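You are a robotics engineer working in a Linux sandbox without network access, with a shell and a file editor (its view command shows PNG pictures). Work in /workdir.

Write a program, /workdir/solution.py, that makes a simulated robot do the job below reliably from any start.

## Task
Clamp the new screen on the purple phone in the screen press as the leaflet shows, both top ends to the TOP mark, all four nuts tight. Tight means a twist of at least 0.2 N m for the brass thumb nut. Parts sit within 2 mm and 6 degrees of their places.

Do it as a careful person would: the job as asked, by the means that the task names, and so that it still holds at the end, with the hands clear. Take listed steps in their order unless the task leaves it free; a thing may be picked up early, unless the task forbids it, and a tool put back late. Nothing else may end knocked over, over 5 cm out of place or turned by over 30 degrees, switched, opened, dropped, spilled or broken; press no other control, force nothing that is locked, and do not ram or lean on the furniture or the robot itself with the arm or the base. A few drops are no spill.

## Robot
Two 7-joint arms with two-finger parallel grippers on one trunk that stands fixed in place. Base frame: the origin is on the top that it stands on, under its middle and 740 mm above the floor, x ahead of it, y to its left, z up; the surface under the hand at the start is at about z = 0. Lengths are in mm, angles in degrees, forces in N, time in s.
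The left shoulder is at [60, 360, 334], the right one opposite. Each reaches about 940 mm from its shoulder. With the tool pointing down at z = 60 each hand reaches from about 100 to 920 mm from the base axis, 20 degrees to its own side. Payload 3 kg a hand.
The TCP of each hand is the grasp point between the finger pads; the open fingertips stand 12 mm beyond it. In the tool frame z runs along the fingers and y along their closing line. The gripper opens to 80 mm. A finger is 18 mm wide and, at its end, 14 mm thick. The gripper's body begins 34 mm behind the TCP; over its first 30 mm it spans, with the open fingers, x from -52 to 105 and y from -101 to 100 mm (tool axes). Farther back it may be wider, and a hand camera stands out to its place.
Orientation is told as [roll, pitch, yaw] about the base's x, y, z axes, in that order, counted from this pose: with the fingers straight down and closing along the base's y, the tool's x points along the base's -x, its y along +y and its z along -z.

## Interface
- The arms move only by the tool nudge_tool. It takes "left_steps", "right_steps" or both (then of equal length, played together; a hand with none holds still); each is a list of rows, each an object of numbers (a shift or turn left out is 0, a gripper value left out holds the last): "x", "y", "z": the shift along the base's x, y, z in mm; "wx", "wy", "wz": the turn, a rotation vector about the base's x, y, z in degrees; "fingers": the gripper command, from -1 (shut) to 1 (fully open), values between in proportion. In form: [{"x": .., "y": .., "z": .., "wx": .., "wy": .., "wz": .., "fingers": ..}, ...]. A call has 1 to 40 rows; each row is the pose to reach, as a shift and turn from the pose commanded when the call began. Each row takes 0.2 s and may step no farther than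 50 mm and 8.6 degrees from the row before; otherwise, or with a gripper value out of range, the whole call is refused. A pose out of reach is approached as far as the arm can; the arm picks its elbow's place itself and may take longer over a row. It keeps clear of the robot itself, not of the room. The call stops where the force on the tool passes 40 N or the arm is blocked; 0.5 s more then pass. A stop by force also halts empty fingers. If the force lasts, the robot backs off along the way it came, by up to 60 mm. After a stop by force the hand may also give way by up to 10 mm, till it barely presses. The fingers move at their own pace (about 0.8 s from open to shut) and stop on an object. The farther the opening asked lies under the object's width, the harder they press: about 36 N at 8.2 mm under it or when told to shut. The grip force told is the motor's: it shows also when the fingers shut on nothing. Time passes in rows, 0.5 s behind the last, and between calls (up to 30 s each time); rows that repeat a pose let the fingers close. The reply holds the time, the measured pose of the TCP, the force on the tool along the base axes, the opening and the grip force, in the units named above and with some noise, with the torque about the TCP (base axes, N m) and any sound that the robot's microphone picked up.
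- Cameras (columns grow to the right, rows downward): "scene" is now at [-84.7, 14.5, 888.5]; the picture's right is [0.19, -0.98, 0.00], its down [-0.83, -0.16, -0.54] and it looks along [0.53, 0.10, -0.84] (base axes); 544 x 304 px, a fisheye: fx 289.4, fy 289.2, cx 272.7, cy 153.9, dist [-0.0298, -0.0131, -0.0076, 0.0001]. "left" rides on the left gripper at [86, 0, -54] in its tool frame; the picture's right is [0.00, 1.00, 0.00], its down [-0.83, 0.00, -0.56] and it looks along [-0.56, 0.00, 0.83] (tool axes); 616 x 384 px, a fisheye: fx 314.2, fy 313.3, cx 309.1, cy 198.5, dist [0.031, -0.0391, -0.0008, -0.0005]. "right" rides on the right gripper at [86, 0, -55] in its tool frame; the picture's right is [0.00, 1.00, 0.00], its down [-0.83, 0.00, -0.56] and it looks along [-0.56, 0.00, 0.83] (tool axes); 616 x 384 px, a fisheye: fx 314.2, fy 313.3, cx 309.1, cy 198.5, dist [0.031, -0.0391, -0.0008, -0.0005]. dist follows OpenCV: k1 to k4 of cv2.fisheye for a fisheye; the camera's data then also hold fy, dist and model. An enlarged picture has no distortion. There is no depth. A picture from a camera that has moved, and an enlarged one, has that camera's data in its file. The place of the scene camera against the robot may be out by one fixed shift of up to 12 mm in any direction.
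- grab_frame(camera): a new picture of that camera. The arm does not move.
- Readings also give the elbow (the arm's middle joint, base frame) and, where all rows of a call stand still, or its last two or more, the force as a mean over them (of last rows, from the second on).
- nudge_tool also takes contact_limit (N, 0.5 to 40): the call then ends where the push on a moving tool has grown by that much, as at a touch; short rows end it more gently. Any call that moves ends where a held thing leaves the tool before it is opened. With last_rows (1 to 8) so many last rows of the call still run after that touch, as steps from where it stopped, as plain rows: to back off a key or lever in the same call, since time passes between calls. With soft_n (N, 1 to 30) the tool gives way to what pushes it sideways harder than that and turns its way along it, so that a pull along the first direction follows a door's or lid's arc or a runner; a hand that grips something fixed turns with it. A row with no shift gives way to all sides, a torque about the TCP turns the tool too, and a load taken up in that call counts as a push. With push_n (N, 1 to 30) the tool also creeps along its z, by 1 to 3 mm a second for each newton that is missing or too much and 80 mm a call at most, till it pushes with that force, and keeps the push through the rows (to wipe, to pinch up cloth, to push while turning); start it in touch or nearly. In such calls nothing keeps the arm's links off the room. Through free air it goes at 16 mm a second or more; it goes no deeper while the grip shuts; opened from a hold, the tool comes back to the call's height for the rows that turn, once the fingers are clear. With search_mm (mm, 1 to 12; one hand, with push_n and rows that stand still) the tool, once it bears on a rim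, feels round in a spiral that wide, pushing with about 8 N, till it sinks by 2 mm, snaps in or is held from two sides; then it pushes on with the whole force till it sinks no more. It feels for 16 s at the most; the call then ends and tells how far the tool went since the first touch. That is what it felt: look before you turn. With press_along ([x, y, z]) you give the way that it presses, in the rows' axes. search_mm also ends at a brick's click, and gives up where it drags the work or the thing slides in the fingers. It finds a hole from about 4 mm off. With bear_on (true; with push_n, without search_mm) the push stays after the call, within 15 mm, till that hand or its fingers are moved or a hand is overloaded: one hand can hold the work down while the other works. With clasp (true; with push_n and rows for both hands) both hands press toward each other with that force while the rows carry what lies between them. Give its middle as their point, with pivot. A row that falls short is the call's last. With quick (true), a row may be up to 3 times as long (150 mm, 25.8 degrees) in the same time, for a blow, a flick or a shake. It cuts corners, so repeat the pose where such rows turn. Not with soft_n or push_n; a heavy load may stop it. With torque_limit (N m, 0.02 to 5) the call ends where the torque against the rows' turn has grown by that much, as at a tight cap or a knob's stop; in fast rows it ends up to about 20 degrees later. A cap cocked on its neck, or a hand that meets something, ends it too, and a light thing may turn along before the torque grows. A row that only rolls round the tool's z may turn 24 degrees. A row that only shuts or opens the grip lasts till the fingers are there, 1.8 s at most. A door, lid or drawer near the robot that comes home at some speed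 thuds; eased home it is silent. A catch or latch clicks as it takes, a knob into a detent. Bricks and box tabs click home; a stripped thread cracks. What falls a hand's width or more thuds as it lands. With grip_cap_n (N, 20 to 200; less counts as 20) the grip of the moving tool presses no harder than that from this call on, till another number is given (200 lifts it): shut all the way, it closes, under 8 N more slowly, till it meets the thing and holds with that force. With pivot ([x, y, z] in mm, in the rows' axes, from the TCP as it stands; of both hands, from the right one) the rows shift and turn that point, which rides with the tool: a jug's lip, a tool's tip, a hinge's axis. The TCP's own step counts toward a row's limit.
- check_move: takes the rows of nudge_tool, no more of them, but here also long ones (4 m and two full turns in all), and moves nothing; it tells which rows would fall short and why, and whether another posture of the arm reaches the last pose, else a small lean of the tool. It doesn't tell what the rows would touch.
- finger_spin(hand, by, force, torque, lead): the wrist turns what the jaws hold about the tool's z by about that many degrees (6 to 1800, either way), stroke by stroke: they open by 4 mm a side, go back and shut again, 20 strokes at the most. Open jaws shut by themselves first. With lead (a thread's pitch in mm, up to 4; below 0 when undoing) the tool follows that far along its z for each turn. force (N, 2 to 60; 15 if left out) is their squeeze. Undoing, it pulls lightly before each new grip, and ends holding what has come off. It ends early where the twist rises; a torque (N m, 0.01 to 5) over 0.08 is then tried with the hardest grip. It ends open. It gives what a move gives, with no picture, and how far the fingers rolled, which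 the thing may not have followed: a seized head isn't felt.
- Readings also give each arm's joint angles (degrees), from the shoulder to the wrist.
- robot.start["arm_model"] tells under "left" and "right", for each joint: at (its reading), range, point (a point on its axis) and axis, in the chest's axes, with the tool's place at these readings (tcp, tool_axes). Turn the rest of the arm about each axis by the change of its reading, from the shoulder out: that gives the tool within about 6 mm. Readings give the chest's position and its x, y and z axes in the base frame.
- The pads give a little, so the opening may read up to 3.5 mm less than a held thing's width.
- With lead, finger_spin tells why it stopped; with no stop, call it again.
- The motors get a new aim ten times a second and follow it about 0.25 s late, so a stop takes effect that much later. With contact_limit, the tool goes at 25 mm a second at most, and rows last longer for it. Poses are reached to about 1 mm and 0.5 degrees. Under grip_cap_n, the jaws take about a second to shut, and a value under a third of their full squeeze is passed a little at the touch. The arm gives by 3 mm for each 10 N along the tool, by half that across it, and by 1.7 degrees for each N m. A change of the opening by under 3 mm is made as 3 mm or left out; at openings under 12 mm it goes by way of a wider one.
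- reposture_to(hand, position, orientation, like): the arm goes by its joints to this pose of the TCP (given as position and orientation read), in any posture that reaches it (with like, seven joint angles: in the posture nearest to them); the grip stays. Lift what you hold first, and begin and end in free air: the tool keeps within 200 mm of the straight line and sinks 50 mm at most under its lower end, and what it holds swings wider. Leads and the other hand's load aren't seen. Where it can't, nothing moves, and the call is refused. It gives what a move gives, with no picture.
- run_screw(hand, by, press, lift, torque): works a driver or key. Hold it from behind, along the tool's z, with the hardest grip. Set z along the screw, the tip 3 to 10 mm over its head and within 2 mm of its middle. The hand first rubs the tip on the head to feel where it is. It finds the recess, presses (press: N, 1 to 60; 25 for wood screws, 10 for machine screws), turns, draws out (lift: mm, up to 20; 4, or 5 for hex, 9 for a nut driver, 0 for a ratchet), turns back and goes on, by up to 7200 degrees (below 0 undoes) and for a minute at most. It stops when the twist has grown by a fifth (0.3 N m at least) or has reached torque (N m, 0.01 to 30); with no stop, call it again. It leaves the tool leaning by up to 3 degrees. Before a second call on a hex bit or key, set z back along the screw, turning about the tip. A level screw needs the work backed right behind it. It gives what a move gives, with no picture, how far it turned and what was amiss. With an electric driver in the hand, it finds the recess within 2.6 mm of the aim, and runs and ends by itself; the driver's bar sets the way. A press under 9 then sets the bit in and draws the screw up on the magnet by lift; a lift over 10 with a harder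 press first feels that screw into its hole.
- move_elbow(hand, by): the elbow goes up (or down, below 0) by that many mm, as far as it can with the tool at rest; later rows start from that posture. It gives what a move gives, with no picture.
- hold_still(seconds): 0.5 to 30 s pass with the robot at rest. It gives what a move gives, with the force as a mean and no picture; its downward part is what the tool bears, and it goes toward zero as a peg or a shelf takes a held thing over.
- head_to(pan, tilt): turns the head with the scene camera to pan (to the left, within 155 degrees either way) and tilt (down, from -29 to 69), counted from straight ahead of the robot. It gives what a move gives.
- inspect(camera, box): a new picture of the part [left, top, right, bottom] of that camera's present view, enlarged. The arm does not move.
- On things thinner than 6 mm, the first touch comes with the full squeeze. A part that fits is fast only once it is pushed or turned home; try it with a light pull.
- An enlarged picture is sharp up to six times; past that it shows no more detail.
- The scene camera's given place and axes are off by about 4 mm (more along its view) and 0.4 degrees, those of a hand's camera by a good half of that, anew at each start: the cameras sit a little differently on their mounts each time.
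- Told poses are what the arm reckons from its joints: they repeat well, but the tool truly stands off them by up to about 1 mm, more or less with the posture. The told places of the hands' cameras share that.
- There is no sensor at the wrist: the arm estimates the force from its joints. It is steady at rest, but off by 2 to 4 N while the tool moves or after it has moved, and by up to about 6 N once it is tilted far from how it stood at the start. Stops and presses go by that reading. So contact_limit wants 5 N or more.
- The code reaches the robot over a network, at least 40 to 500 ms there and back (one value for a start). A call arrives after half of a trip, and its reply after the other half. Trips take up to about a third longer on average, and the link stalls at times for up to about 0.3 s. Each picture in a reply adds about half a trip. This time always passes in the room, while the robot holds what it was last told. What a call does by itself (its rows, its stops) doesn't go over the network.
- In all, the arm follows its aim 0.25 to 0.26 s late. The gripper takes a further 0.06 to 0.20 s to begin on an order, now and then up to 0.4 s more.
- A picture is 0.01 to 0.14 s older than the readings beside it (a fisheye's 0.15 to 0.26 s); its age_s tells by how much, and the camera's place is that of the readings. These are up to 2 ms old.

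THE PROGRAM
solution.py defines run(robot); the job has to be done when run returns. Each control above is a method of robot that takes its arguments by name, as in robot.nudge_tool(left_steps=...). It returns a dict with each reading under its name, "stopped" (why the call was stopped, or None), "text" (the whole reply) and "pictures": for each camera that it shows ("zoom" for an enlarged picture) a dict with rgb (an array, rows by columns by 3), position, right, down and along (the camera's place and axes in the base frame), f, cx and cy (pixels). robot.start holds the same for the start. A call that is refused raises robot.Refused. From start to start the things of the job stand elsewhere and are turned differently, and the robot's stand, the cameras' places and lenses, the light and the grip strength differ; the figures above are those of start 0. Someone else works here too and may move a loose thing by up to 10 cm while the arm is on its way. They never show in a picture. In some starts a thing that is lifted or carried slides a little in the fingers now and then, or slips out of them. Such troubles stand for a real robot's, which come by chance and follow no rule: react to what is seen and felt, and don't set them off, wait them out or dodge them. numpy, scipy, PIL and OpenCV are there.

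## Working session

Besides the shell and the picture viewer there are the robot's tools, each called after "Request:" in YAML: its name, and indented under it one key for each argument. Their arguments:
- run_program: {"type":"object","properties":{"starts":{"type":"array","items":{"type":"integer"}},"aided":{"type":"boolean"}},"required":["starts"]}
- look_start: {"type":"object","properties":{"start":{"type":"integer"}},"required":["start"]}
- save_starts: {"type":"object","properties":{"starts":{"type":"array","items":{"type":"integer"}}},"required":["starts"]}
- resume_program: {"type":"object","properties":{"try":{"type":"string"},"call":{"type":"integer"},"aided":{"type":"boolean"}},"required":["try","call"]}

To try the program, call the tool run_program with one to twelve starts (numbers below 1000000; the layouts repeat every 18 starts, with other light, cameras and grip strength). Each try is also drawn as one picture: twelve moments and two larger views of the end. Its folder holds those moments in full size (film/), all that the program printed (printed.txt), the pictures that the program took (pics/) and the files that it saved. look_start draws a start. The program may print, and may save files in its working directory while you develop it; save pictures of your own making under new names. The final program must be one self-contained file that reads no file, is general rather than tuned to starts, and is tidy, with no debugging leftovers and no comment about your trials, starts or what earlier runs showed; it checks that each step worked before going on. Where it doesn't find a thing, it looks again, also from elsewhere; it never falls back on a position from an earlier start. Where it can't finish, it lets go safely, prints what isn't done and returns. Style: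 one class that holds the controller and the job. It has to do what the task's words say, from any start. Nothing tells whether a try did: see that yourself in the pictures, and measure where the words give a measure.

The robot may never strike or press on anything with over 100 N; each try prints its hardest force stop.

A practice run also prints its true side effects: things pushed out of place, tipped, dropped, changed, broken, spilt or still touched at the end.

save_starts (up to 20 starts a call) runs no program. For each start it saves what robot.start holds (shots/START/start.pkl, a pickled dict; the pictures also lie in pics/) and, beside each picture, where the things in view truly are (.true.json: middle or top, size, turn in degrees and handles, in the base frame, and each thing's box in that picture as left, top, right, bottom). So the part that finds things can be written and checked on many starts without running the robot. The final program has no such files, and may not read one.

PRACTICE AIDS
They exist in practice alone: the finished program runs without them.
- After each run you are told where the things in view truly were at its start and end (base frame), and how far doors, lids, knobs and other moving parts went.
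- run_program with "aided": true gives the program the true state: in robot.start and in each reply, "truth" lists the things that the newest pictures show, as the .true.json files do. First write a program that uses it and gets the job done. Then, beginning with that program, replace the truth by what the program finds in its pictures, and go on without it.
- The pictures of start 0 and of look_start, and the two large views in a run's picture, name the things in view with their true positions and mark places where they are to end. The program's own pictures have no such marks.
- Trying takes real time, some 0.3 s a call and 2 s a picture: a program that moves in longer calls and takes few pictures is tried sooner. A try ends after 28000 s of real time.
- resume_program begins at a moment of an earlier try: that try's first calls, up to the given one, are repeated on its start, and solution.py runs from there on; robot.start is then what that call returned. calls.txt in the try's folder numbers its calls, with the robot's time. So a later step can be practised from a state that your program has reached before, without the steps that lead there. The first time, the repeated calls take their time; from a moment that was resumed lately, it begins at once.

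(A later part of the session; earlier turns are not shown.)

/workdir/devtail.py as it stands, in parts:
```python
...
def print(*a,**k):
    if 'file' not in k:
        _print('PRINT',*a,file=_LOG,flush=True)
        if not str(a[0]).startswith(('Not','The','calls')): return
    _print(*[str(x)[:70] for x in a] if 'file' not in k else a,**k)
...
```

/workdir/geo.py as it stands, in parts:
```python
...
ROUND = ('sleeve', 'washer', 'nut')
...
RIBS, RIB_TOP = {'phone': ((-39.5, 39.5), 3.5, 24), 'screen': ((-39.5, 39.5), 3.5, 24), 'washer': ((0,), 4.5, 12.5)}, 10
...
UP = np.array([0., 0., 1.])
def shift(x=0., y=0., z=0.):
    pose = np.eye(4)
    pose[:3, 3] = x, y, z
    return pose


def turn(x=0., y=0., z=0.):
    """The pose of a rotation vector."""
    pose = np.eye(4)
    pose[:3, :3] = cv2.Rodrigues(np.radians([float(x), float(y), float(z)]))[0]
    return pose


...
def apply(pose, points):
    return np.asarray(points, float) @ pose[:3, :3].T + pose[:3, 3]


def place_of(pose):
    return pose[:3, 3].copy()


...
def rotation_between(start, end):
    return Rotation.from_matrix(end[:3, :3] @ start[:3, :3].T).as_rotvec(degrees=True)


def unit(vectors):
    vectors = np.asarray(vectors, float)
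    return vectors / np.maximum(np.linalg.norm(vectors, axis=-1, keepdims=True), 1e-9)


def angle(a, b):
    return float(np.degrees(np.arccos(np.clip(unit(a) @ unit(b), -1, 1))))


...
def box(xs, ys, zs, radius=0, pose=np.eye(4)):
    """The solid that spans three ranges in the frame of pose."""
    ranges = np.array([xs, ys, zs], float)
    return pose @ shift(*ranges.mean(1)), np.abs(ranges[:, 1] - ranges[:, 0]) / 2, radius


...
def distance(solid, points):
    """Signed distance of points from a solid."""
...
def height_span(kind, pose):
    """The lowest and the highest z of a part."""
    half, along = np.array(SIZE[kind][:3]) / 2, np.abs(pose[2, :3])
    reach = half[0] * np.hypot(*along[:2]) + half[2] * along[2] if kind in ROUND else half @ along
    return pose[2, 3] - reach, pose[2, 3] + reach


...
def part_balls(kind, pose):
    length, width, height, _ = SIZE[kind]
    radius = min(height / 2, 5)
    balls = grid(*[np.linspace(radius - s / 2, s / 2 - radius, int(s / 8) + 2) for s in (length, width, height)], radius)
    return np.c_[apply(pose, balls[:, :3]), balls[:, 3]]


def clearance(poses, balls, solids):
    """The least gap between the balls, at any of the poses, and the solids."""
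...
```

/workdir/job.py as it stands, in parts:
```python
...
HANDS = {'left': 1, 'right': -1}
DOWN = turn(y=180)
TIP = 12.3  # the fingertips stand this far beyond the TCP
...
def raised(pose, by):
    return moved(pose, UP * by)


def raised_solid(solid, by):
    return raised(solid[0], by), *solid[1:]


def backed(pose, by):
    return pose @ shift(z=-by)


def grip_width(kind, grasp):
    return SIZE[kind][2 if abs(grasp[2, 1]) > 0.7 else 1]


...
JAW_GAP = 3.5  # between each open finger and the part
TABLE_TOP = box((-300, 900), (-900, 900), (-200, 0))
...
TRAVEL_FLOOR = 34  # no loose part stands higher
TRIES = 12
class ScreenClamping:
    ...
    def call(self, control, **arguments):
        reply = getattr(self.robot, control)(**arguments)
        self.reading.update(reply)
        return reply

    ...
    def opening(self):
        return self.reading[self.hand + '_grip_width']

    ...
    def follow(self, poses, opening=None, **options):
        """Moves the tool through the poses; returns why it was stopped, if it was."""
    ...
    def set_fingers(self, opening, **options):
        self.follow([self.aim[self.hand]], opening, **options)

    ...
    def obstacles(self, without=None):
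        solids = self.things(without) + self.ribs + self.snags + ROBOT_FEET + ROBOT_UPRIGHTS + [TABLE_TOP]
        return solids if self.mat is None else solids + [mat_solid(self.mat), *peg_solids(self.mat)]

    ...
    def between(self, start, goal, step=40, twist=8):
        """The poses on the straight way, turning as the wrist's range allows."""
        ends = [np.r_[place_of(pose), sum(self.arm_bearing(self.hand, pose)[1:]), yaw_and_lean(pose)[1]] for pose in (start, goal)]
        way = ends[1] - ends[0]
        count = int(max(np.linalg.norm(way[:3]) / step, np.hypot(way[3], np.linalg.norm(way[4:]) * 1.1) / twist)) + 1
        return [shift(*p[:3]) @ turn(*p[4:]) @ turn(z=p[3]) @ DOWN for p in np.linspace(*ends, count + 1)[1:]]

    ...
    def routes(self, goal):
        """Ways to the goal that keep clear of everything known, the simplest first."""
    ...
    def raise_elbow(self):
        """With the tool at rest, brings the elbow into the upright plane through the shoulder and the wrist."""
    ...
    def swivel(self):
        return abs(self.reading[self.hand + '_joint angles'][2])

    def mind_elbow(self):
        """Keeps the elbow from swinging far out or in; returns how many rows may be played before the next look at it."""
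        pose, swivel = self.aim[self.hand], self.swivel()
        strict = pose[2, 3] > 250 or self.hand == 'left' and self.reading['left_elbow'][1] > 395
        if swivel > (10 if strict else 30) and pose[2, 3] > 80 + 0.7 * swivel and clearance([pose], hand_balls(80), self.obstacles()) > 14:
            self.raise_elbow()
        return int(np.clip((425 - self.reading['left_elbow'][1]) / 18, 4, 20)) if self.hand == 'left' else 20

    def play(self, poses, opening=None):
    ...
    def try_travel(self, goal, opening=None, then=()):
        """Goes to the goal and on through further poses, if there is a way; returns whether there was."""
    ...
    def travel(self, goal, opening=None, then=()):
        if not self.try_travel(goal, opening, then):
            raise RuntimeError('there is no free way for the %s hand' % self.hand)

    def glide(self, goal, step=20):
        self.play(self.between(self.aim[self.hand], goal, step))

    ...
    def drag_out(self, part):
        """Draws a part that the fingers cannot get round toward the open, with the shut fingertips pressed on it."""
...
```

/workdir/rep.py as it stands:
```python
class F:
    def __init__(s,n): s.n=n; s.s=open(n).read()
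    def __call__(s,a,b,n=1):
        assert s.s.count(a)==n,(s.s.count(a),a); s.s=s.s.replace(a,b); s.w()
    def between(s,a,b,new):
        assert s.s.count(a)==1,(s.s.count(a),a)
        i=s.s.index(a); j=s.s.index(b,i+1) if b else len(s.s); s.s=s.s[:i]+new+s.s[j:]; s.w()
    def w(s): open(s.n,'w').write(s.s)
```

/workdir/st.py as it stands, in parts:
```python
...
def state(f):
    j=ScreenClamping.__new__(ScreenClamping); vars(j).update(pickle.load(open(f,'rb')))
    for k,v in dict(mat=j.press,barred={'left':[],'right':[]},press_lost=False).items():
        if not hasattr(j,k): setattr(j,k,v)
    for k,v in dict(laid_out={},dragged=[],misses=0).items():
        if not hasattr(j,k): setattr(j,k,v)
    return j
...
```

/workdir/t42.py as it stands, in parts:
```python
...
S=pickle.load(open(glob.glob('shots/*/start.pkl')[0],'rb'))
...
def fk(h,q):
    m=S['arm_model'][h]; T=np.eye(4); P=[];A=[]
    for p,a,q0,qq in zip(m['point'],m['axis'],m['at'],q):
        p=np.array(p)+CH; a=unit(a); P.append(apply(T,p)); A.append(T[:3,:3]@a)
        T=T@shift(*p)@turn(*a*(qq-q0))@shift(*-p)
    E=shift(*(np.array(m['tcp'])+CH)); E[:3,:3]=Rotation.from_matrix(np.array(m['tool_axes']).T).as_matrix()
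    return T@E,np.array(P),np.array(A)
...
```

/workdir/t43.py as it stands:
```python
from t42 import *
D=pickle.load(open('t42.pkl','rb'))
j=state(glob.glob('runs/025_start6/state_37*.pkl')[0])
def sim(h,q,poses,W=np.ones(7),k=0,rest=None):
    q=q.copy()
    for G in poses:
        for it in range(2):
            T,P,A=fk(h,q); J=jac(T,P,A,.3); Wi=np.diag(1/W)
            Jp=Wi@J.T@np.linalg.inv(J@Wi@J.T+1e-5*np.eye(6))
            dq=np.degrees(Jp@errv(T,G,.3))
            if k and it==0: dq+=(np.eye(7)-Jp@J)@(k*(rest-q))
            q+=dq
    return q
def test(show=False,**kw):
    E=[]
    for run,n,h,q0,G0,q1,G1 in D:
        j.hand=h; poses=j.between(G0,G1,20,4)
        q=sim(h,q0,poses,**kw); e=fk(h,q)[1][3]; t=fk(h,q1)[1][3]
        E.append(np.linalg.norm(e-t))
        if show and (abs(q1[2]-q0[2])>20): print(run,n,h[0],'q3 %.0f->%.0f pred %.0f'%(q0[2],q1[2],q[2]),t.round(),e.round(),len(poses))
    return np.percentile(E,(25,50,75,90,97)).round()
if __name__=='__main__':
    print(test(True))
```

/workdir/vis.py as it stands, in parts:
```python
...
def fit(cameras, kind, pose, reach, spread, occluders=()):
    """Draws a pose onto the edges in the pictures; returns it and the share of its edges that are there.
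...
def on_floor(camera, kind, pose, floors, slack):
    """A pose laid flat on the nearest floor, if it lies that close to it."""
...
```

```bash
cd /workdir && cp geo.py vis.py job.py bak2/ && cat > t46.py <<'E'
from t43 import *
m=S['arm_model']['left']; print(m['range'],m['at'],np.round(m['point']))
print(S['arm_model']['right']['range'])
R={h:np.array(S['arm_model'][h]['range']) for h in HANDS}
E=[]
for run,n,h,q0,G0,q1,G1 in D:
    j.hand=h; poses=j.between(G0,G1,20,4)
    q=sim(h,q0,poses); e=fk(h,q)[1][3]; t=fk(h,q1)[1][3]
    d=np.linalg.norm(e-t); E.append(d)
    lim=np.minimum(q1-R[h][:,0],R[h][:,1]-q1)
    if d>45: print(run,n,h[0],'err %.0f'%d,'q0',q0.round(),'q1',q1.round(),'pred',q.round(),'lim j%d %.0f'%(lim.argmin()+1,lim.min()),len(poses))
print(len(E),np.percentile(E,(25,50,75,90,97)).round())
E
python t46.py | cut -c1-230 | tail -50; for r in 022 025; do grep -c reposture_to runs/${r}_start*/log.txt | tr '\n' ' '; echo; done; grep -B1 -A1 reposture_to runs/022_start7/log.txt | cut -c1-220 | head -30
```

```text
[[-164.0, 164.0], [-99.0, 99.0], [-164.0, 164.0], [6.0, 174.0], [-164.0, 164.0], [-33.0, 179.0], [-209.0, 119.0]] [25.38, 18.72, 4.9, 92.53, -1.7, 68.81, 30.67] [[ 60. 360.   0.]
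 [ 60. 360.   0.]
 [152. 316. 299.]
 [219. 277. 273.]
 [554.  81. 211.]
 [554.  81. 211.]
 [630.  36. 104.]]
[[-164.0, 164.0], [-99.0, 99.0], [-164.0, 164.0], [6.0, 174.0], [-164.0, 164.0], [-33.0, 179.0], [-209.0, 119.0]]
025_start0/ 652 r err 69 q0 [ 10.  43.  39. 126.  -7.   1. -52.] q1 [ 97.  57. -41. 103. -60.  23. -49.] pred [108.  67. -53. 106. -31.  14. -66.] lim j2 42 28
025_start0/ 880 l err 65 q0 [  19.   20.   18.  141.   44.   22. -124.] q1 [ 60.  12. -32. 150. -60.   9. -48.] pred [ 91.  19. -57. 155. -22.   2. -77.] lim j4 24 12
025_start1/ 415 l err 78 q0 [  65.   60.   16.   67.   -2.   56. -100.] q1 [  13.   33.   44.  126.  -21.   38. -108.] pred [  39.   25.   20.  127.    3.   36. -125.] lim j4 48 15
025_start1/ 587 r err 186 q0 [ -8.  30.  54. 155.  41. -17. -77.] q1 [ 62.  48.   6.  96. -44.  81. -27.] pred [109.  63. -48.  99.   3.  68. -55.] lim j2 51 23
025_start10 783 l err 211 q0 [ 42.  10. -10. 161.  -6.  -5. -39.] q1 [ 105.   36.  -55.  148.  145.   22. -108.] pred [ 33.  28.   2. 164.   7. -42.   1.] lim j5 19 14
025_start10 851 r err 88 q0 [ 72.  34. -18. 121. -31.  14.  80.] q1 [  5.  28.  11. 136.  34.  62.  17.] pred [-24.  35.  37. 137.  17.  56.  30.] lim j4 38 22
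025_start17 388 r err 75 q0 [  8. -21.  -8. 151.  -4.  50.   3.] q1 [ 80. -23. -54. 174. -45.  27. -87.] pred [  53.  -17.  -18.  176.  -16.   21. -106.] lim j4 0 40
025_start2/ 608 r err 210 q0 [  27.   10.   11.  156.   67.   31. -153.] q1 [ 36.  27.   7. 139. -70.  62. -15.] pred [102.  44. -52. 143. -30.  33. -39.] lim j4 35 24
025_start6/ 447 l err 86 q0 [ 48.  44.  27. 118.  21. -11. -49.] q1 [ 13.  19.  22. 140. -38.  41. -22.] pred [ 63.  19. -25. 142. -15.  35. -38.] lim j4 34 22
025_start7/ 578 r err 74 q0 [  34.   20.   -1.  138.   36.   37. -145.] q1 [ 90.  54. -32.  98. -37.  47. -52.] pred [105.  64. -48. 100. -13.  41. -66.] lim j2 45 21
251 [ 0.  1.  3.  8. 72.]
runs/022_start10/log.txt:15 runs/022_start11/log.txt:14 runs/022_start12/log.txt:18 runs/022_start13/log.txt:13 runs/022_start14/log.txt:7 runs/022_start16/log.txt:9 runs/022_start4/log.txt:16 runs/022_start5/log.txt:8 runs/022_start6/log.txt:9 runs/022_start7/log.txt:17 runs/022_start8/log.txt:8 runs/022_start9/log.txt:8 
runs/025_start0/log.txt:21 runs/025_start1/log.txt:24 runs/025_start10/log.txt:20 runs/025_start17/log.txt:23 runs/025_start2/log.txt:11 runs/025_start4/log.txt:23 runs/025_start6/log.txt:13 runs/025_start7/log.txt:12 
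   #2 t2 nudge_tool r  p[460.1, -359.8, 269.6] o[0.0, 0.0, 0.0] F[-0.5, -1.2, 0.4] w80.2 g0 el[24, -338, 658] q7=-4 q4=151 q3=10
   #3 t3 reposture_to r  p[460.1, -360.2, 269.6] o[-0.1, 0.0, 0.0] F[-0.2, -1.1, 0.5] w80.2 g0 el[24, -360, 659] q7=-0 q4=151 q3=0
   #4 t6 nudge_tool r  p[369.9, -360.1, 659.6] o[0.0, 0.0, 0.0] F[0.7, 0.4, 1.3] w80.2 g0 el[-42, -359, 644] q7=-0 q4=100 q3=0
   #6 t9 nudge_tool l  p[474.2, 324.8, 268.3] o[-0.2, -0.2, 0.1] F[-1.4, 0.4, 1.6] w80.2 g0 el[43, 388, 659] q7=9 q4=148 q3=-15
   #7 t11 reposture_to l  p[474.6, 325.6, 268.2] o[0.0, 0.0, 0.1] F[-1.7, 0.5, 0.5] w80.2 g0 el[42, 361, 660] q7=5 q4=148 q3=0
   #8 t12 nudge_tool l  p[459.5, 359.7, 270.0] o[0.0, -0.1, 0.2] F[-1.1, 1.7, -0.2] w80.2 g0 el[23, 366, 658] q7=1 q4=151 q3=-3
--
   #20 inspect {'camera': 'right', 'box': [126, 0, 490, 364]}
   #22 t28 reposture_to r  p[318.1, -58.9, 134.4] o[0.1, -0.1, 9.4] F[0.8, -0.7, -0.8] w80.2 g0 el[103, -305, 653] q7=39 q4=157 q3=13
   #23 t32 nudge_tool r  p[318.6, -58.8, 134.1] o[0.1, -0.2, 94.4] F[0.0, -1.0, 0.7] w80.2 g0 el[104, -305, 653] q7=-46 q4=157 q3=11
--
===== install ['sleeve', array([-38., -52.])] call 159
   #161 t236 reposture_to r  p[365.5, -27.1, 111.6] o[0.1, 0.0, -0.1] F[0.1, -0.6, 0.5] w80.2 g0 el[148, -265, 634] q7=48 q4=147 q3=1
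   #162 t238 nudge_tool r  p[473.9, -176.6, 108.8] o[0.1, 0.1, -0.1] F[-1.6, -1.0, 1.0] w80.2 g0 el[178, -300, 633] q7=22 q4=147 q3=-7
--
   #209 t311 nudge_tool r  p[459.9, -359.9, 269.7] o[0.1, -0.1, 0.2] F[0.1, -0.4, 0.9] w80.2 g0 el[25, -418, 653] q7=10 q4=150 q3=-26
   #210 t313 reposture_to r  p[460.0, -359.6, 269.8] o[0.1, -0.2, 0.2] F[1.3, -1.3, 2.0] w80.2 g0 el[23, -360, 659] q7=-0 q4=151 q3=-0
   #211 t316 nudge_tool r  p[369.6, -359.5, 659.8] o[0.1, -0.2, 0.2] F[0.2, -1.6, 1.9] w80.2 g0 el[-43, -361, 644] q7=-0 q4=101 q3=-0
--
   #219 t328 nudge_tool l  p[355.7, -51.7, 150.8] o[0.2, 0.0, -86.9] F[-0.2, 0.9, 1.0] w80.2 g0 el[175, 275, 628] q7=-22 q4=136 q3=38
   #220 t330 reposture_to l  p[354.7, -51.6, 151.6] o[0.0, 0.2, -86.7] F[-0.4, 1.2, -0.5] w80.2 g0 el[139, 250, 631] q7=-32 q4=136 q3=0
   #221 t332 nudge_tool l  p[326.4, -60.7, 144.2] o[0.1, 0.2, -157.7] F[0.1, 0.3, -0.5] w80.2 g0 el[140, 252, 631] q7=-98 q4=138 q3=10
--
===== install ['washer', array([ 38., -52.])] call 282
   #284 t419 reposture_to l  p[313.1, -27.0, 157.3] o[-0.1, 0.0, -0.2] F[-0.8, 0.8, 0.3] w79.4 g0 el[112, 275, 645] q7=56 q4=145 q3=-8
   #285 t421 nudge_tool l  p[319.0, -132.0, 139.2] o[-0.1, -0.1, -62.8] F[-1.3, 1.5, -0.1] w79.4 g0 el[145, 205, 609] q7=-0 q4=126 q3=2
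--
===== install ['washer', array([38., 52.])] call 355
   #357 t517 reposture_to l  p[260.9, -27.0, 133.6] o[-0.2, -0.1, -179.9] F[0.0, -0.2, 0.7] w79.8 g0 el[107, 272, 645] q7=-117 q4=150 q3=4
   #358 t520 nudge_tool l  p[401.6, 29.9, 179.2] o[0.0, 0.1, -148.5] F[-1.4, 0.5, 0.5] w79.8 g0 el[126, 295, 647] q7=-104 q4=142 q3=-4
```

```bash
cd /workdir && cat > e_j.py <<'E'
from rep import F
f=F('job.py')
f('''@functools.cache
def hand_balls(opening):''','''def make_arm(start, hand):
    """An arm as it stands at the joint angles 'at': a point and the axis of each joint, and the tool's pose."""
    model, chest = start['arm_model'][hand], shift(*start['chest position'])
    return SimpleNamespace(at=np.array(model['at']), range=np.array(model['range']), points=apply(chest, model['point']),
                           axes=unit(model['axis']), tool=chest @ pose_of(model['tcp'], model['tool_axes']))


def arm_joints(arm, angles):
    """The points and axes of the joints, and the tool's pose, at other joint angles."""
    pose, points, axes = np.eye(4), [], []
    for point, axis, change in zip(arm.points, arm.axes, angles - arm.at):
        points.append(apply(pose, point))
        axes.append(pose[:3, :3] @ axis)
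        pose = pose @ shift(*point) @ turn(*axis * change) @ shift(*-point)
    return np.array(points), np.array(axes), pose @ arm.tool


def tracked(arm, angles, goal, swing=0):
    """The joint angles at a pose nearby, reached by their least turns; swing turns them further, round the resting tool."""
    for idle_turn in (swing, 0, 0)[:2 + bool(swing)]:
        points, axes, tool = arm_joints(arm, angles)
        rates = np.c_[np.cross(axes, place_of(tool) - points) / 300, axes].T
        miss = np.r_[np.degrees(place_of(goal) - place_of(tool)) / 300, rotation_between(tool, goal)]
        idle = np.linalg.svd(rates)[2][-1]
        angles = (angles + rates.T @ np.linalg.solve(rates @ rates.T + 1e-4 * np.eye(6), miss)
                  + idle_turn * idle * np.sign(np.linalg.det(np.r_[rates, [idle]])))
    return angles


def elbow_of(arm, angles):
    """Where the elbow is, and by how many degrees it is swung away from its highest place."""
    shoulder, elbow, wrist = arm_joints(arm, angles)[0][[1, 3, 4]]
    return elbow, angle(*np.cross(wrist - shoulder, [UP, elbow - shoulder]))


def elbow_room(arm, angles):
    """How far a posture is from bringing the elbow near the walls, the post or the table, or a joint beyond its range."""
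    (elbow, swivel), joints = elbow_of(arm, angles), np.abs(angles - arm.range.mean(1)) - np.ptp(arm.range, axis=1) / 2
    return min(elbow[1] - ELBOW_SPAN[0], ELBOW_SPAN[1] - elbow[1], distance(POST, elbow) - 85, 75 - swivel, 12 - 2 * joints.max())


def postures(arm, angles, poses, least_room, swing=0):
    """The joint angles at each of the poses in turn, for as long as the elbow has room."""
    course = itertools.accumulate(poses, lambda last, pose: tracked(arm, last, pose, swing), initial=angles)
    return list(itertools.takewhile(lambda posture: elbow_room(arm, posture) > least_room, course))[1:]


@functools.cache
def hand_balls(opening):''')
f('''TIP = 12.3  # the fingertips stand this far beyond the TCP
''','''TIP = 12.3  # the fingertips stand this far beyond the TCP
ELBOW_SPAN = -465, 415  # the range of y in which an elbow is clear of what stands beside the table
STRETCH = 20  # the most rows that are played between two looks at the elbow
''')
f('''        self.shoulder = {hand: np.add(robot.start['chest position'], robot.start['arm_model'][hand]['point'][1])
                         for hand in HANDS}
''','''        self.arms = {hand: make_arm(robot.start, hand) for hand in HANDS}
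        self.shoulder = {hand: arm.points[1] for hand, arm in self.arms.items()}
''')
f('''    def rows(self, poses, **extra):''','''    def joints(self):
        return np.array(self.reading[self.hand + '_joint angles'])

    def rows(self, poses, **extra):''')
f.between('''    def in_reach(self, poses):''','''    def routes(self, goal):''','''    def moving_balls(self):
        """The hand with what it holds, or with the room that it takes in opening."""
        load = part_balls(self.held.kind, inverse(self.grasp)) if self.held else hand_balls(80)
        return np.concatenate([hand_balls(round(self.opening())), load])

    def next_stretch(self, angles, start, poses):
        """The postures through which the elbow should swing at the start, and those at the next poses while it has room."""
        arm, free = self.arms[self.hand], clearance([start], self.moving_balls(), self.obstacles()) > 7
        least, swings, best = min(0 if free else -15, elbow_room(arm, angles) - 1), [[]], ([], [])
        for way in (-20, 20) * int(free):
            swing = postures(arm, angles, [start] * 8, least, way)
            swings += [swing[:count + 1] for count in range(len(swing))]
        for swing in sorted(swings, key=lambda swing: elbow_of(arm, [angles, *swing][-1])[1] + 20 * bool(swing)):
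            if len(best[1]) < len(poses[:STRETCH]):
                best = max(best, (swing, postures(arm, [angles, *swing][-1], poses[:STRETCH], least)), key=lambda way: len(way[1]))
        return best

    def in_reach(self, poses):
        """Whether the arm can follow the poses, with room for its elbow."""
        angles, done = self.joints(), 0
        while done < len(poses):
            _, ahead = self.next_stretch(angles, [self.aim[self.hand], *poses][done], poses[done:])
            if not ahead:
                return False
            angles, done = ahead[-1], done + len(ahead)
        picked = [poses[i] for i in np.unique(np.linspace(0, len(poses) - 1, 40).round().astype(int))]
        return self.hand + ' hand would fall short' not in self.robot.check_move(**self.rows(picked))

''')
f('''        start, solids = self.aim[self.hand], self.obstacles() + [raised_solid(TABLE_TOP, TRAVEL_FLOOR)]
        balls = np.concatenate([hand_balls(round(self.opening())),
                                part_balls(self.held.kind, inverse(self.grasp)) if self.held else hand_balls(80)])
''','''        start, balls = self.aim[self.hand], self.moving_balls()
        solids = self.obstacles() + [raised_solid(TABLE_TOP, TRAVEL_FLOOR)]
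''')
f.between('''    def raise_elbow(self):''','''    def play(self''','''    def mind_elbow(self, poses=()):
        """Swings the elbow up, or to where it has room for the poses; returns how many of them may be played from there."""
        pose, arm = self.aim[self.hand], self.arms[self.hand]
        swing, ahead = self.next_stretch(self.joints(), pose, poses or [pose])
        orientation = Rotation.from_matrix((pose @ DOWN)[:3, :3]).as_euler('xyz', degrees=True)
        with contextlib.suppress(self.robot.Refused):
            for posture in swing:
                if self.call('reposture_to', hand=self.hand, position=place_of(pose).tolist(),
                             orientation=orientation.tolist(), like=posture.tolist())['stopped']:
                    raise RuntimeError('the %s elbow does not swing' % self.hand)
        return len(postures(arm, self.joints(), poses[:len(ahead)], min(-15, elbow_room(arm, self.joints()) - 1)))

''')
f('''            count = self.mind_elbow() if len(poses) > 4 else 20
''','''            count = self.mind_elbow(left) if len(poses) > 4 else len(poses)
            if not count:
                raise RuntimeError('the %s elbow has no room' % self.hand)
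''')
f('''        if self.swivel() > 45 and not self.held and self.aim[self.hand][2, 3] > 90:
            self.glide(raised(self.aim[self.hand], max(85 + 0.7 * self.swivel() - self.aim[self.hand][2, 3], 1)))
            self.mind_elbow()
''','''        self.mind_elbow()
''')
f("excess = HANDS[self.hand] * (self.reading[self.hand + '_joint angles'][6] + 45)","excess = HANDS[self.hand] * (self.joints()[6] + 45)")
g=F('geo.py')
g('''def inverse(pose):''','''def pose_of(place, axes):
    pose = shift(*place)
    pose[:3, :3] = Rotation.from_matrix(np.transpose(axes)).as_matrix()
    return pose


def inverse(pose):''')
g('''ROBOT_UPRIGHTS = [box((-95, 35), (-38, 38), (0, 700)), *[''','''POST = box((-95, 35), (-38, 38), (0, 700))
ROBOT_UPRIGHTS = [POST, *[''')
v=F('vis.py')
v('''    pose = shift(*picture['position'])
    pose[:3, :3] = Rotation.from_matrix(np.array([picture[k] for k in ('right', 'down', 'along')]).T).as_matrix()
''','''    pose = pose_of(picture['position'], [picture[axis] for axis in ('right', 'down', 'along')])
''')
E
python e_j.py && cat >> st.py <<'E'
import glob as _g
_S=pickle.load(open(_g.glob('shots/*/start.pkl')[0],'rb'))
_state2=state
def state(f):
    j=_state2(f)
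    if not hasattr(j,'arms'): j.arms={h:make_arm(_S,h) for h in HANDS}
    return j
E
cat > t47.py <<'E'
from t43 import *
dev=[];sw=[];rooms=[]
t=time.process_time()
for run,n,h,q0,G0,q1,G1 in D:
    arm=j.arms[h]; G=arm_joints(arm,q1)[2]
    for way in (-20,20):
        q=tracked(arm,q1,G,way); M=arm_joints(arm,(q+q1)/2)[2]
        dev.append(max(np.linalg.norm(apply(M,p)-apply(G,p)) for p in ((0,0,12),(60,0,12),(0,100,-40),(0,-100,-40),(-60,0,12))))
        sw.append(np.linalg.norm(elbow_of(arm,q)[0]-elbow_of(arm,q1)[0]))
    rooms.append(elbow_room(arm,q1))
    if rooms[-1]<0: print(run,n,h,q1.round(),elbow_of(arm,q1),round(rooms[-1]))
print(np.percentile(dev,(5,50,95,100)),np.percentile(sw,(5,50,95,100)),np.percentile(rooms,(1,5,25,50)),time.process_time()-t)
E
python t47.py
```

```text
025_start0/ 652 right [ 97.  57. -41. 103. -60.  23. -49.] (array([ 79.62, -56.63, 453.28]), 34.50503804048953) -37
025_start0/ 657 right [ 75. -42. -64. 154. -54.  52.  22.] (array([  84.35, -559.19,  591.93]), 39.667423516257216) -94
025_start10 785 left [ 101.   43.  -51.  145.  146.   25. -106.] (array([ 72.77,  99.2 , 530.44]), 34.01924965776479) -13
025_start10 809 left [ -36.   37.   66.  151.   74.  -12. -133.] (array([278.5 , 424.63, 568.12]), 33.64861990025441) -10
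025_start10 869 right [ 93.  52. -25.  96.  -5. 104. -24.] (array([ 78.17, -64.07, 470.94]), 19.763171758114282) -35
025_start6/ 382 left [-55.  38.  68. 158. -23.   2. -61.] (array([246.38, 494.66, 566.05]), 35.67643331852839) -80
025_start6/ 836 left [ 30. -22. -25. 160. -31.  34.  -5.] (array([ 33.54, 415.67, 654.87]), 9.677973974448859) -1
025_start7/ 578 right [ 90.  54. -32.  98. -37.  47. -52.] (array([101.62, -62.19, 461.38]), 26.195786523852078) -14
025_start7/ 610 right [ 87.  44. -18. 108. -11.  98. -19.] (array([ 99.79, -87.04, 508.88]), 12.55977808652983) -4
[0.26 1.04 2.94 3.89] [ 3.42 21.38 41.81 66.81] [-35.61  10.86  44.65  58.14] 0.817580005
```

```bash
cd /workdir && grep -n -B3 -A2 "grip_cap_n.*STOP" runs/02[245]_start*/log.txt | cut -c1-260 | head -60; cat t44.py; python t44.py washer | tail -30
```

```text
runs/025_start1/log.txt-734-  fit sight_again nut 0.89 d[ 0.09  0.27 -0.2 ] r[-0.02 -0.01  0.  ]
runs/025_start1/log.txt-735-   #520 t810 nudge_tool r {'contact_limit': 8} p[400.2, -184.3, 17.8] o[0.1, -0.1, 72.5] F[1.8, -0.7, 2.4] w33.3 g0 el[209, -243, 600] q7=-68 q4=154 q3=-7
runs/025_start1/log.txt-736-FELT d[-0.07 -0.15 -0.5 ] r[0.13 0.06 0.35]
runs/025_start1/log.txt:737:   #521 t811 nudge_tool r {'grip_cap_n': 200} p[400.1, -184.2, 18.1] o[0.1, -0.1, 72.1] F[1.8, -1.3, 1.9] w23.7 g32 el[209, -243, 600] q7=-67 q4=154 q3=-7 STOP stopped in row 1 (right hand): F passed its limit at 40 N (the readings 
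runs/025_start1/log.txt-738-   #522 t813 nudge_tool r  p[400.0, -184.1, 59.2] o[0.1, -0.1, 72.1] F[2.3, 0.4, 0.7] w23.7 g32 el[171, -266, 627] q7=-59 q4=157 q3=-18
runs/025_start1/log.txt-739-   #523 t815 nudge_tool r  p[331.8, -58.7, 81.4] o[0.2, -0.1, 62.3] F[-0.8, -0.6, 1.1] w37.6 g0 el[130, -248, 633] q7=-23 q4=154 q3=-19
--
runs/025_start17/log.txt-672-  fit sight_again washer 0.96 d[ 0.11 -0.03 -0.01] r[-0.  0.  0.]
runs/025_start17/log.txt-673-   #479 t752 nudge_tool r {'contact_limit': 8} p[258.7, -143.0, 15.3] o[0.0, 0.0, -59.8] F[0.0, -0.1, 4.1] w26.7 g0 el[-39, -137, 551] q7=43 q4=160 q3=122
runs/025_start17/log.txt-674-FELT d[ 0.13 -0.06  0.7 ] r[ 0.   -0.    0.02]
runs/025_start17/log.txt:675:   #480 t753 nudge_tool r {'grip_cap_n': 200} p[258.2, -143.4, 15.4] o[-0.1, 0.0, -59.8] F[2.4, -0.3, 0.3] w25.1 g0 el[-40, -138, 551] q7=43 q4=160 q3=122 STOP stopped in row 1 (right hand): F passed its limit at 40 N (the readings
runs/025_start17/log.txt-676-PRINT the washer is not in the fingers
runs/025_start17/log.txt-677-===== recover call 480
--
runs/025_start6/log.txt-497-  fit sight_again washer 0.96 d[ 0.03 -0.03  0.03] r[-0.    0.01 -0.  ]
runs/025_start6/log.txt-498-   #346 t553 nudge_tool l {'contact_limit': 8} p[268.4, -281.2, 23.1] o[-0.1, -0.1, -176.5] F[-2.3, -0.4, -0.1] w27.1 g0 el[163, 90, 486] q7=-101 q4=95 q3=5
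runs/025_start6/log.txt-499-FELT d[-0.    0.29  0.  ] r[0.09 0.11 0.03]
runs/025_start6/log.txt:500:   #347 t555 nudge_tool l {'grip_cap_n': 200} p[269.6, -274.1, 30.5] o[-0.4, -0.1, -176.5] F[0.0, 5.5, -0.1] w2.7 g24 el[163, 95, 495] q7=-101 q4=97 q3=5 STOP stopped in row 1 (left hand): F passed its limit at 40 N (the readings ar
runs/025_start6/log.txt-501-PRINT the washer is not in the fingers
runs/025_start6/log.txt-502-===== recover call 347
--
runs/025_start6/log.txt-793-   #510 t853 nudge_tool l {'contact_limit': 8} p[418.9, 138.6, 15.5] o[0.0, 0.0, -171.3] F[-1.1, -0.5, 1.5] w26.7 g0 el[282, 359, 573] q7=-98 q4=144 q3=32
runs/025_start6/log.txt-794-      TEXT ['hardest press of base, trunk or arm so far: 77 N']
runs/025_start6/log.txt-795-FELT d[ 0.1  -0.16  0.9 ] r[ 0.   -0.    0.04]
runs/025_start6/log.txt:796:   #511 t854 nudge_tool l {'grip_cap_n': 200} p[418.6, 138.9, 15.9] o[0.0, -0.1, -171.3] F[-1.3, 0.1, 0.9] w24.4 g0 el[282, 359, 574] q7=-98 q4=144 q3=32 STOP stopped in row 1 (left hand): F passed its limit at 40 N (the readings ar
runs/025_start6/log.txt-797-      TEXT ['hardest press of base, trunk or arm so far: 77 N']
runs/025_start6/log.txt-798-PRINT the washer is not in the fingers
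import re,glob,sys,collections
for kind in sys.argv[1:]:
  R=collections.defaultdict(list)
  for f in sorted(glob.glob('runs/02[0245]_start*/log.txt')):
    plan=None
    for l in open(f):
        if l.startswith('PLAN True'): plan=l if l.split()[2]==kind else None
        if plan and 'grip_cap_n' in l:
            z,yaw,lean=re.search(r'pick \[.*?(\S+) *\] yaw (\S+) lean (\[.*?\])',plan).groups()
            w=float(re.search(r' w([\d.]+)',l).group(1)); zz=eval(re.search(r'p(\[.*?\])',l).group(1))[2]
            R[(round(float(z)),abs(round(float(yaw)))%180//30*30)].append('%.1f%s'%(w,'!' if 'STOP' in l else '')); plan=None
  for k in sorted(R): print(kind,k,len(R[k]),' '.join(sorted(R[k],key=lambda s:float(s.strip('!')))[:12]))
washer (16, 0) 1 17.8
washer (16, 60) 3 17.6 18.0 25.1!
washer (16, 90) 2 17.8 18.6
washer (16, 150) 10 2.7 17.6 17.7 17.8 17.9 18.2 18.3 18.5 18.8 24.4!
washer (19, 60) 2 17.8 18.0
washer (19, 90) 1 17.8
washer (21, 0) 6 18.6 18.6 18.6 18.7 18.7 18.8
washer (21, 150) 81 17.6 17.8 17.8 17.8 17.9 17.9 18.0 18.0 18.0 18.0 18.0 18.0
washer (23, 0) 7 17.6 18.6 18.7 18.8 18.8 19.0 19.0
washer (23, 150) 41 2.7! 17.7 17.7 17.8 17.9 18.4 18.4 18.5 18.5 18.6 18.6 18.6
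washer (28, 30) 1 17.8
washer (28, 120) 1 18.3
washer (28, 150) 1 18.3
```

```bash
cd /workdir && cat > e_k.py <<'E'
from rep import F
f=F('job.py')
f("for way in (-20, 20) * int(free):","for way in (-25, 25) * int(free):")
f("TRIES = 12","TRIES = 20")
f('''        self.follow([self.aim[self.hand]], opening, **options)
''','''        return self.follow([self.aim[self.hand]], opening, **options)
''')
f.between('''    def travel(self''','''    def glide(self''','''    def travel(self, goal, opening=None, then=(), bound_for=None):
        """Goes to the goal and on; where there is no way, the pose that the hand is bound for is barred."""
        if not self.try_travel(goal, opening, then):
            self.barred[self.hand] += [] if bound_for is None else [bound_for]
            raise RuntimeError('there is no free way for the %s hand' % self.hand)

''')
f.between('''        for pose in [plan.part.pose @ plan.grasp] * (not self.held)''','''    # ------------------------------------------------------------------------------------- handling''','''        pick, put = plan.part.pose @ plan.grasp, plan.target @ plan.grasp
        for pose, above in [(pick, hover(plan)[0])] * (not self.held) + [(put, raised(put, 70))]:
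            down_and_up = self.between(above, pose, 25) + self.between(pose, raised(pose, 50), 25)
            if not any(self.in_reach(way + down_and_up) for way in itertools.islice(self.routes(above), 2)):
                self.barred[plan.hand].append(pose)
                return False
        return True

''')
f('''        part, pose = plan.part, plan.part.pose @ plan.grasp
        top = max(height_span(part.kind, part.pose)[1] + 6, TRAVEL_FLOOR) + TIP + 3 - pose[2, 3]
        self.travel(backed(pose, top / -pose[2, 2] + 8), grip_width(part.kind, plan.grasp) + 2 * JAW_GAP, [backed(pose, top)])
''','''        part, (above, near, top) = plan.part, hover(plan)
        self.travel(above, grip_width(part.kind, plan.grasp) + 2 * JAW_GAP, [near], part.pose @ plan.grasp)
''')
f('''        self.set_fingers(0, grip_cap_n=22 if part.kind in ('screen', 'pad') else 200)
''','''        for _ in range(3):  # fingertips that rub on the mat may be stopped on their way
            if not self.set_fingers(0, grip_cap_n=22 if part.kind in ('screen', 'pad') else 200):
                break
''')
f('''TRIES = 20

''','''TRIES = 20


def hover(plan):
    """The two poses through which a hand comes in to take a part, and the lift that clears the part's neighbours."""
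    pose = plan.part.pose @ plan.grasp
    lift = max(height_span(plan.part.kind, plan.part.pose)[1] + 6, TRAVEL_FLOOR) + TIP + 3 - pose[2, 3]
    return backed(pose, lift / -pose[2, 2] + 8), backed(pose, lift), lift

''')
f("self.travel(above, then=self.between(above, raised(goal, entry + 12), 10))","self.travel(above, then=self.between(above, raised(goal, entry + 12), 10), bound_for=goal)")
f("self.travel(raised(goal, top), then=self.between(raised(goal, top), raised(goal, 14), 10))","self.travel(raised(goal, top), then=self.between(raised(goal, top), raised(goal, 14), 10), bound_for=goal)")
f('''        return min(clearance(poses, hand_balls(width + 2 * JAW_GAP), solids), clearance([tool], pads, solids))
''','''        return clearance(poses, hand_balls(width + 2 * JAW_GAP), solids) if clearance([tool], pads, solids) > 0.4 else 0
''')
f('''        self.snags = []
        self.drag_out(part)
''','''        self.snags, self.barred = [], {hand: [] for hand in HANDS}
        self.drag_out(part)
''')
f('''        if near and kind in RIBS and abs''','''        if near and kind in ROUND:  # no rib is where a part lies
            self.ribs = [rib for rib in self.ribs if clearance([pose], part_balls(kind, np.eye(4)), [rib]) > -2]
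        if near and kind in RIBS and abs''')
f('''        self.misses = 0  # how often in a row a close look has not found its part
''','''        self.troubles = 0  # how often the present step has gone wrong; each time its part is looked at from another side
''')
f("UP * 100 * self.misses","UP * 100 * self.troubles")
f('''                self.misses = 0
''','')
f('''        self.misses += 1
''','')
f('''        troubled = False
        for _ in range(TRIES):''','''        troubled, self.troubles = False, 0
        for _ in range(TRIES):''')
f('''                troubled = True
''','''                troubled, self.troubles = True, self.troubles + 1
''')
f('''        for way, along in itertools.product(sorted(ways, key=merit, reverse=True), (0,) if kind in ROUND else (0, 40, -40)):
            spot = apply(part.pose, (along, 0, 0)) + 5 * unit(way)
''','''        holds = [(0, 5), (0, 13)] if kind in ROUND else [(0, 5), (40, 5), (-40, 5)]
        for way, (along, ahead) in itertools.product(sorted(ways, key=merit, reverse=True), holds):
            spot = apply(part.pose, (along, 0, 0)) + ahead * unit(way)
''')
v=F('vis.py')
v('''    return on_floor(camera, kind, pose, floors, 2.5)
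''','''    if kind == 'washer':  # a small tilt hardly shows in its outline
        flat, sure = fit([camera], kind, on_floor(camera, kind, pose, floors, 15), 1.5, (3, 3, .01, .01, .01, 1))
        if sure > fit([camera], kind, pose, 1, (.01,) * 6)[1] - 0.05:
            pose = flat
    return on_floor(camera, kind, pose, floors, 2.5)
''')
E
python e_k.py && sed -i 's/misses=0/troubles=0/' st.py && cat t23.py | head -30 && cat cases.py && cat t39.py
```

```text
from st import *
from dv import *
import re,vis
def pic_of(run,call):
    # picture file for a call number
    calls=[l.split() for l in open(run+'/calls.txt') if l[0].isdigit()]
    k=sum(c[3]=='inspect' for c in calls if int(c[0])<=call)
    return sorted(glob.glob(run+'/pics/*zoom.png'),key=lambda f:int(f.split('/')[-1].split('_')[0]))[k-1]
if __name__=='__main__':
    run='runs/020_start3'
    j=state(run+'/state_93.pkl')
    c=cam(pic_of(run,86)); c=posed(c,c.pose@j.mount_error['right'])
    L=[l for l in open(run+'/log.txt') if '#85 ' in l][0]
    p,o=[eval(x) for x in re.search(r'p(\[.*?\]) o(\[.*?\])',L).groups()]
    tool=tool_pose(p,o[2],o[1],o[0]); fr=tool@DOWN
    pose=fr@shift(-0.4,-0.2,-9.4)
    im=draw(c,[('pad',pose)],finger_solids(tool,48)); cv2.imwrite('v/a.png',cv2.resize(im,None,fx=2,fy=2,interpolation=cv2.INTER_CUBIC))
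from t35 import *
import os,pickle
def cases(runid,kinds=None):
    """(run, state call, picture call, kind, true centre, tilt, yaw) for each near picture taken while a dropped part lay somewhere"""
    out=[]
    for run in sorted(glob.glob('runs/%s_start*'%runid),key=lambda d:int(d.split('start')[1])):
        L=open(run+'/log.txt').read().split('\n'); st=None
        for i,l in enumerate(L):
            m=re.match(r'===== recover call (\d+)',l)
            if m: st=int(m.group(1)); pics=[]
            m=re.match(r"   #(\d+) inspect {'camera': '(left|right)",l)
            if m and st: pics.append(int(m.group(1)))
            if l.startswith('LANDED') and st:
                kind=l.split()[1]; T=eval(l.split(' ',4)[4].split(' | ')[0])
                if not kinds or kind in kinds: out.append((run,st,list(pics),kind,T,i+1))
                st=None
    return out
def prep(run,st,call,kind):
    j,c=setup(run,st,call); place=None
    if j.held:
        part=j.held; j.held=None; j.forget(part)
        L=open(run+'/log.txt').read().split('\n'); i=[k for k,l in enumerate(L) if l.startswith('===== recover call %d'%st)][0]
        l=[l for l in L[:i] if ' p[' in l][-1]; p,o=[eval(x) for x in re.search(r'p(\[.*?\]) o(\[.*?\])',l).groups()]
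        pose=tool_pose(p,o[2],o[1],o[0])@inverse(j.grasp); place=place_of(pose); yaws=heading(pose[:3,0])+np.arange(-30,31,5)
        place[2]=j.floors(kind,True,place)[-1]+5
        return j,c,place,yaws
if __name__=='__main__':
    ims=[]
    for run,st,pics,kind,T,line in cases('023'):
        if (run[-2:].strip('t'),line) in (('17',200),('11',294),('14',316)):
            j,c,place,yaws=prep(run,st,pics[0],kind)
            j.parts=[p for p in j.parts if p.seated or p.kind!='washer']
            j.take_stock(c,place,190); j.comb(c,kind,place,yaws)
            p=j.loose(kind)[0]; occ=j.occluders(True); e=place_of(c.pose)
            print(run,desc(inverse(j.press)@p.pose),p.score,len(visible_edges(kind,p.pose,e,occ)[0])/len(visible_edges(kind,p.pose,e)[0]),colour_share(c,kind,p.pose,occ))
            ims.append(cv2.resize(draw(c,[(kind,p.pose)],occ),(520,520)))
    cv2.imwrite('v/a.png',np.hstack(ims))
from cases import *
import sys
from multiprocessing import Pool
def one(a):
    run,st,pics,kind,T,line=a
    r=prep(run,st,pics[0],kind)
    if not r: return None
    j,c,place,yaws=r; t=time.process_time()
    j.parts=[p for p in j.parts if p.seated or p.kind==kind or p.kind!='washer']
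    w=j.wanted; j.wanted=lambda k:w(k) if k==kind else 0
    n0=len(j.loose(kind)); j.take_stock(c,place,190); how='stock' if len(j.loose(kind))>n0 else 'comb'; j.comb(c,kind,place,yaws)
    P=[p for p in j.loose(kind) if p.camera is c]
    out='%s:%d %s %s %.0fs'%(run.split('start')[1],line,kind,how,time.process_time()-t)
    for p in P:
        q=apply(inverse(j.press),place_of(p.pose)); tt=min(T,key=lambda t:np.linalg.norm(q-t[0]))
        out+=' | true %s t%d d%s t%.0f s%.2f'%(np.array(tt[0]).astype(int),tt[1],(q-tt[0]).round(1),angle(p.pose[:3,2],UP),p.score)
    return out if P else out+' NONE %s'%T
if __name__=='__main__':
    with Pool(2) as p:
        for o in p.imap(one,cases(sys.argv[1],sys.argv[2:])):
            if o: print(o,flush=True)
```

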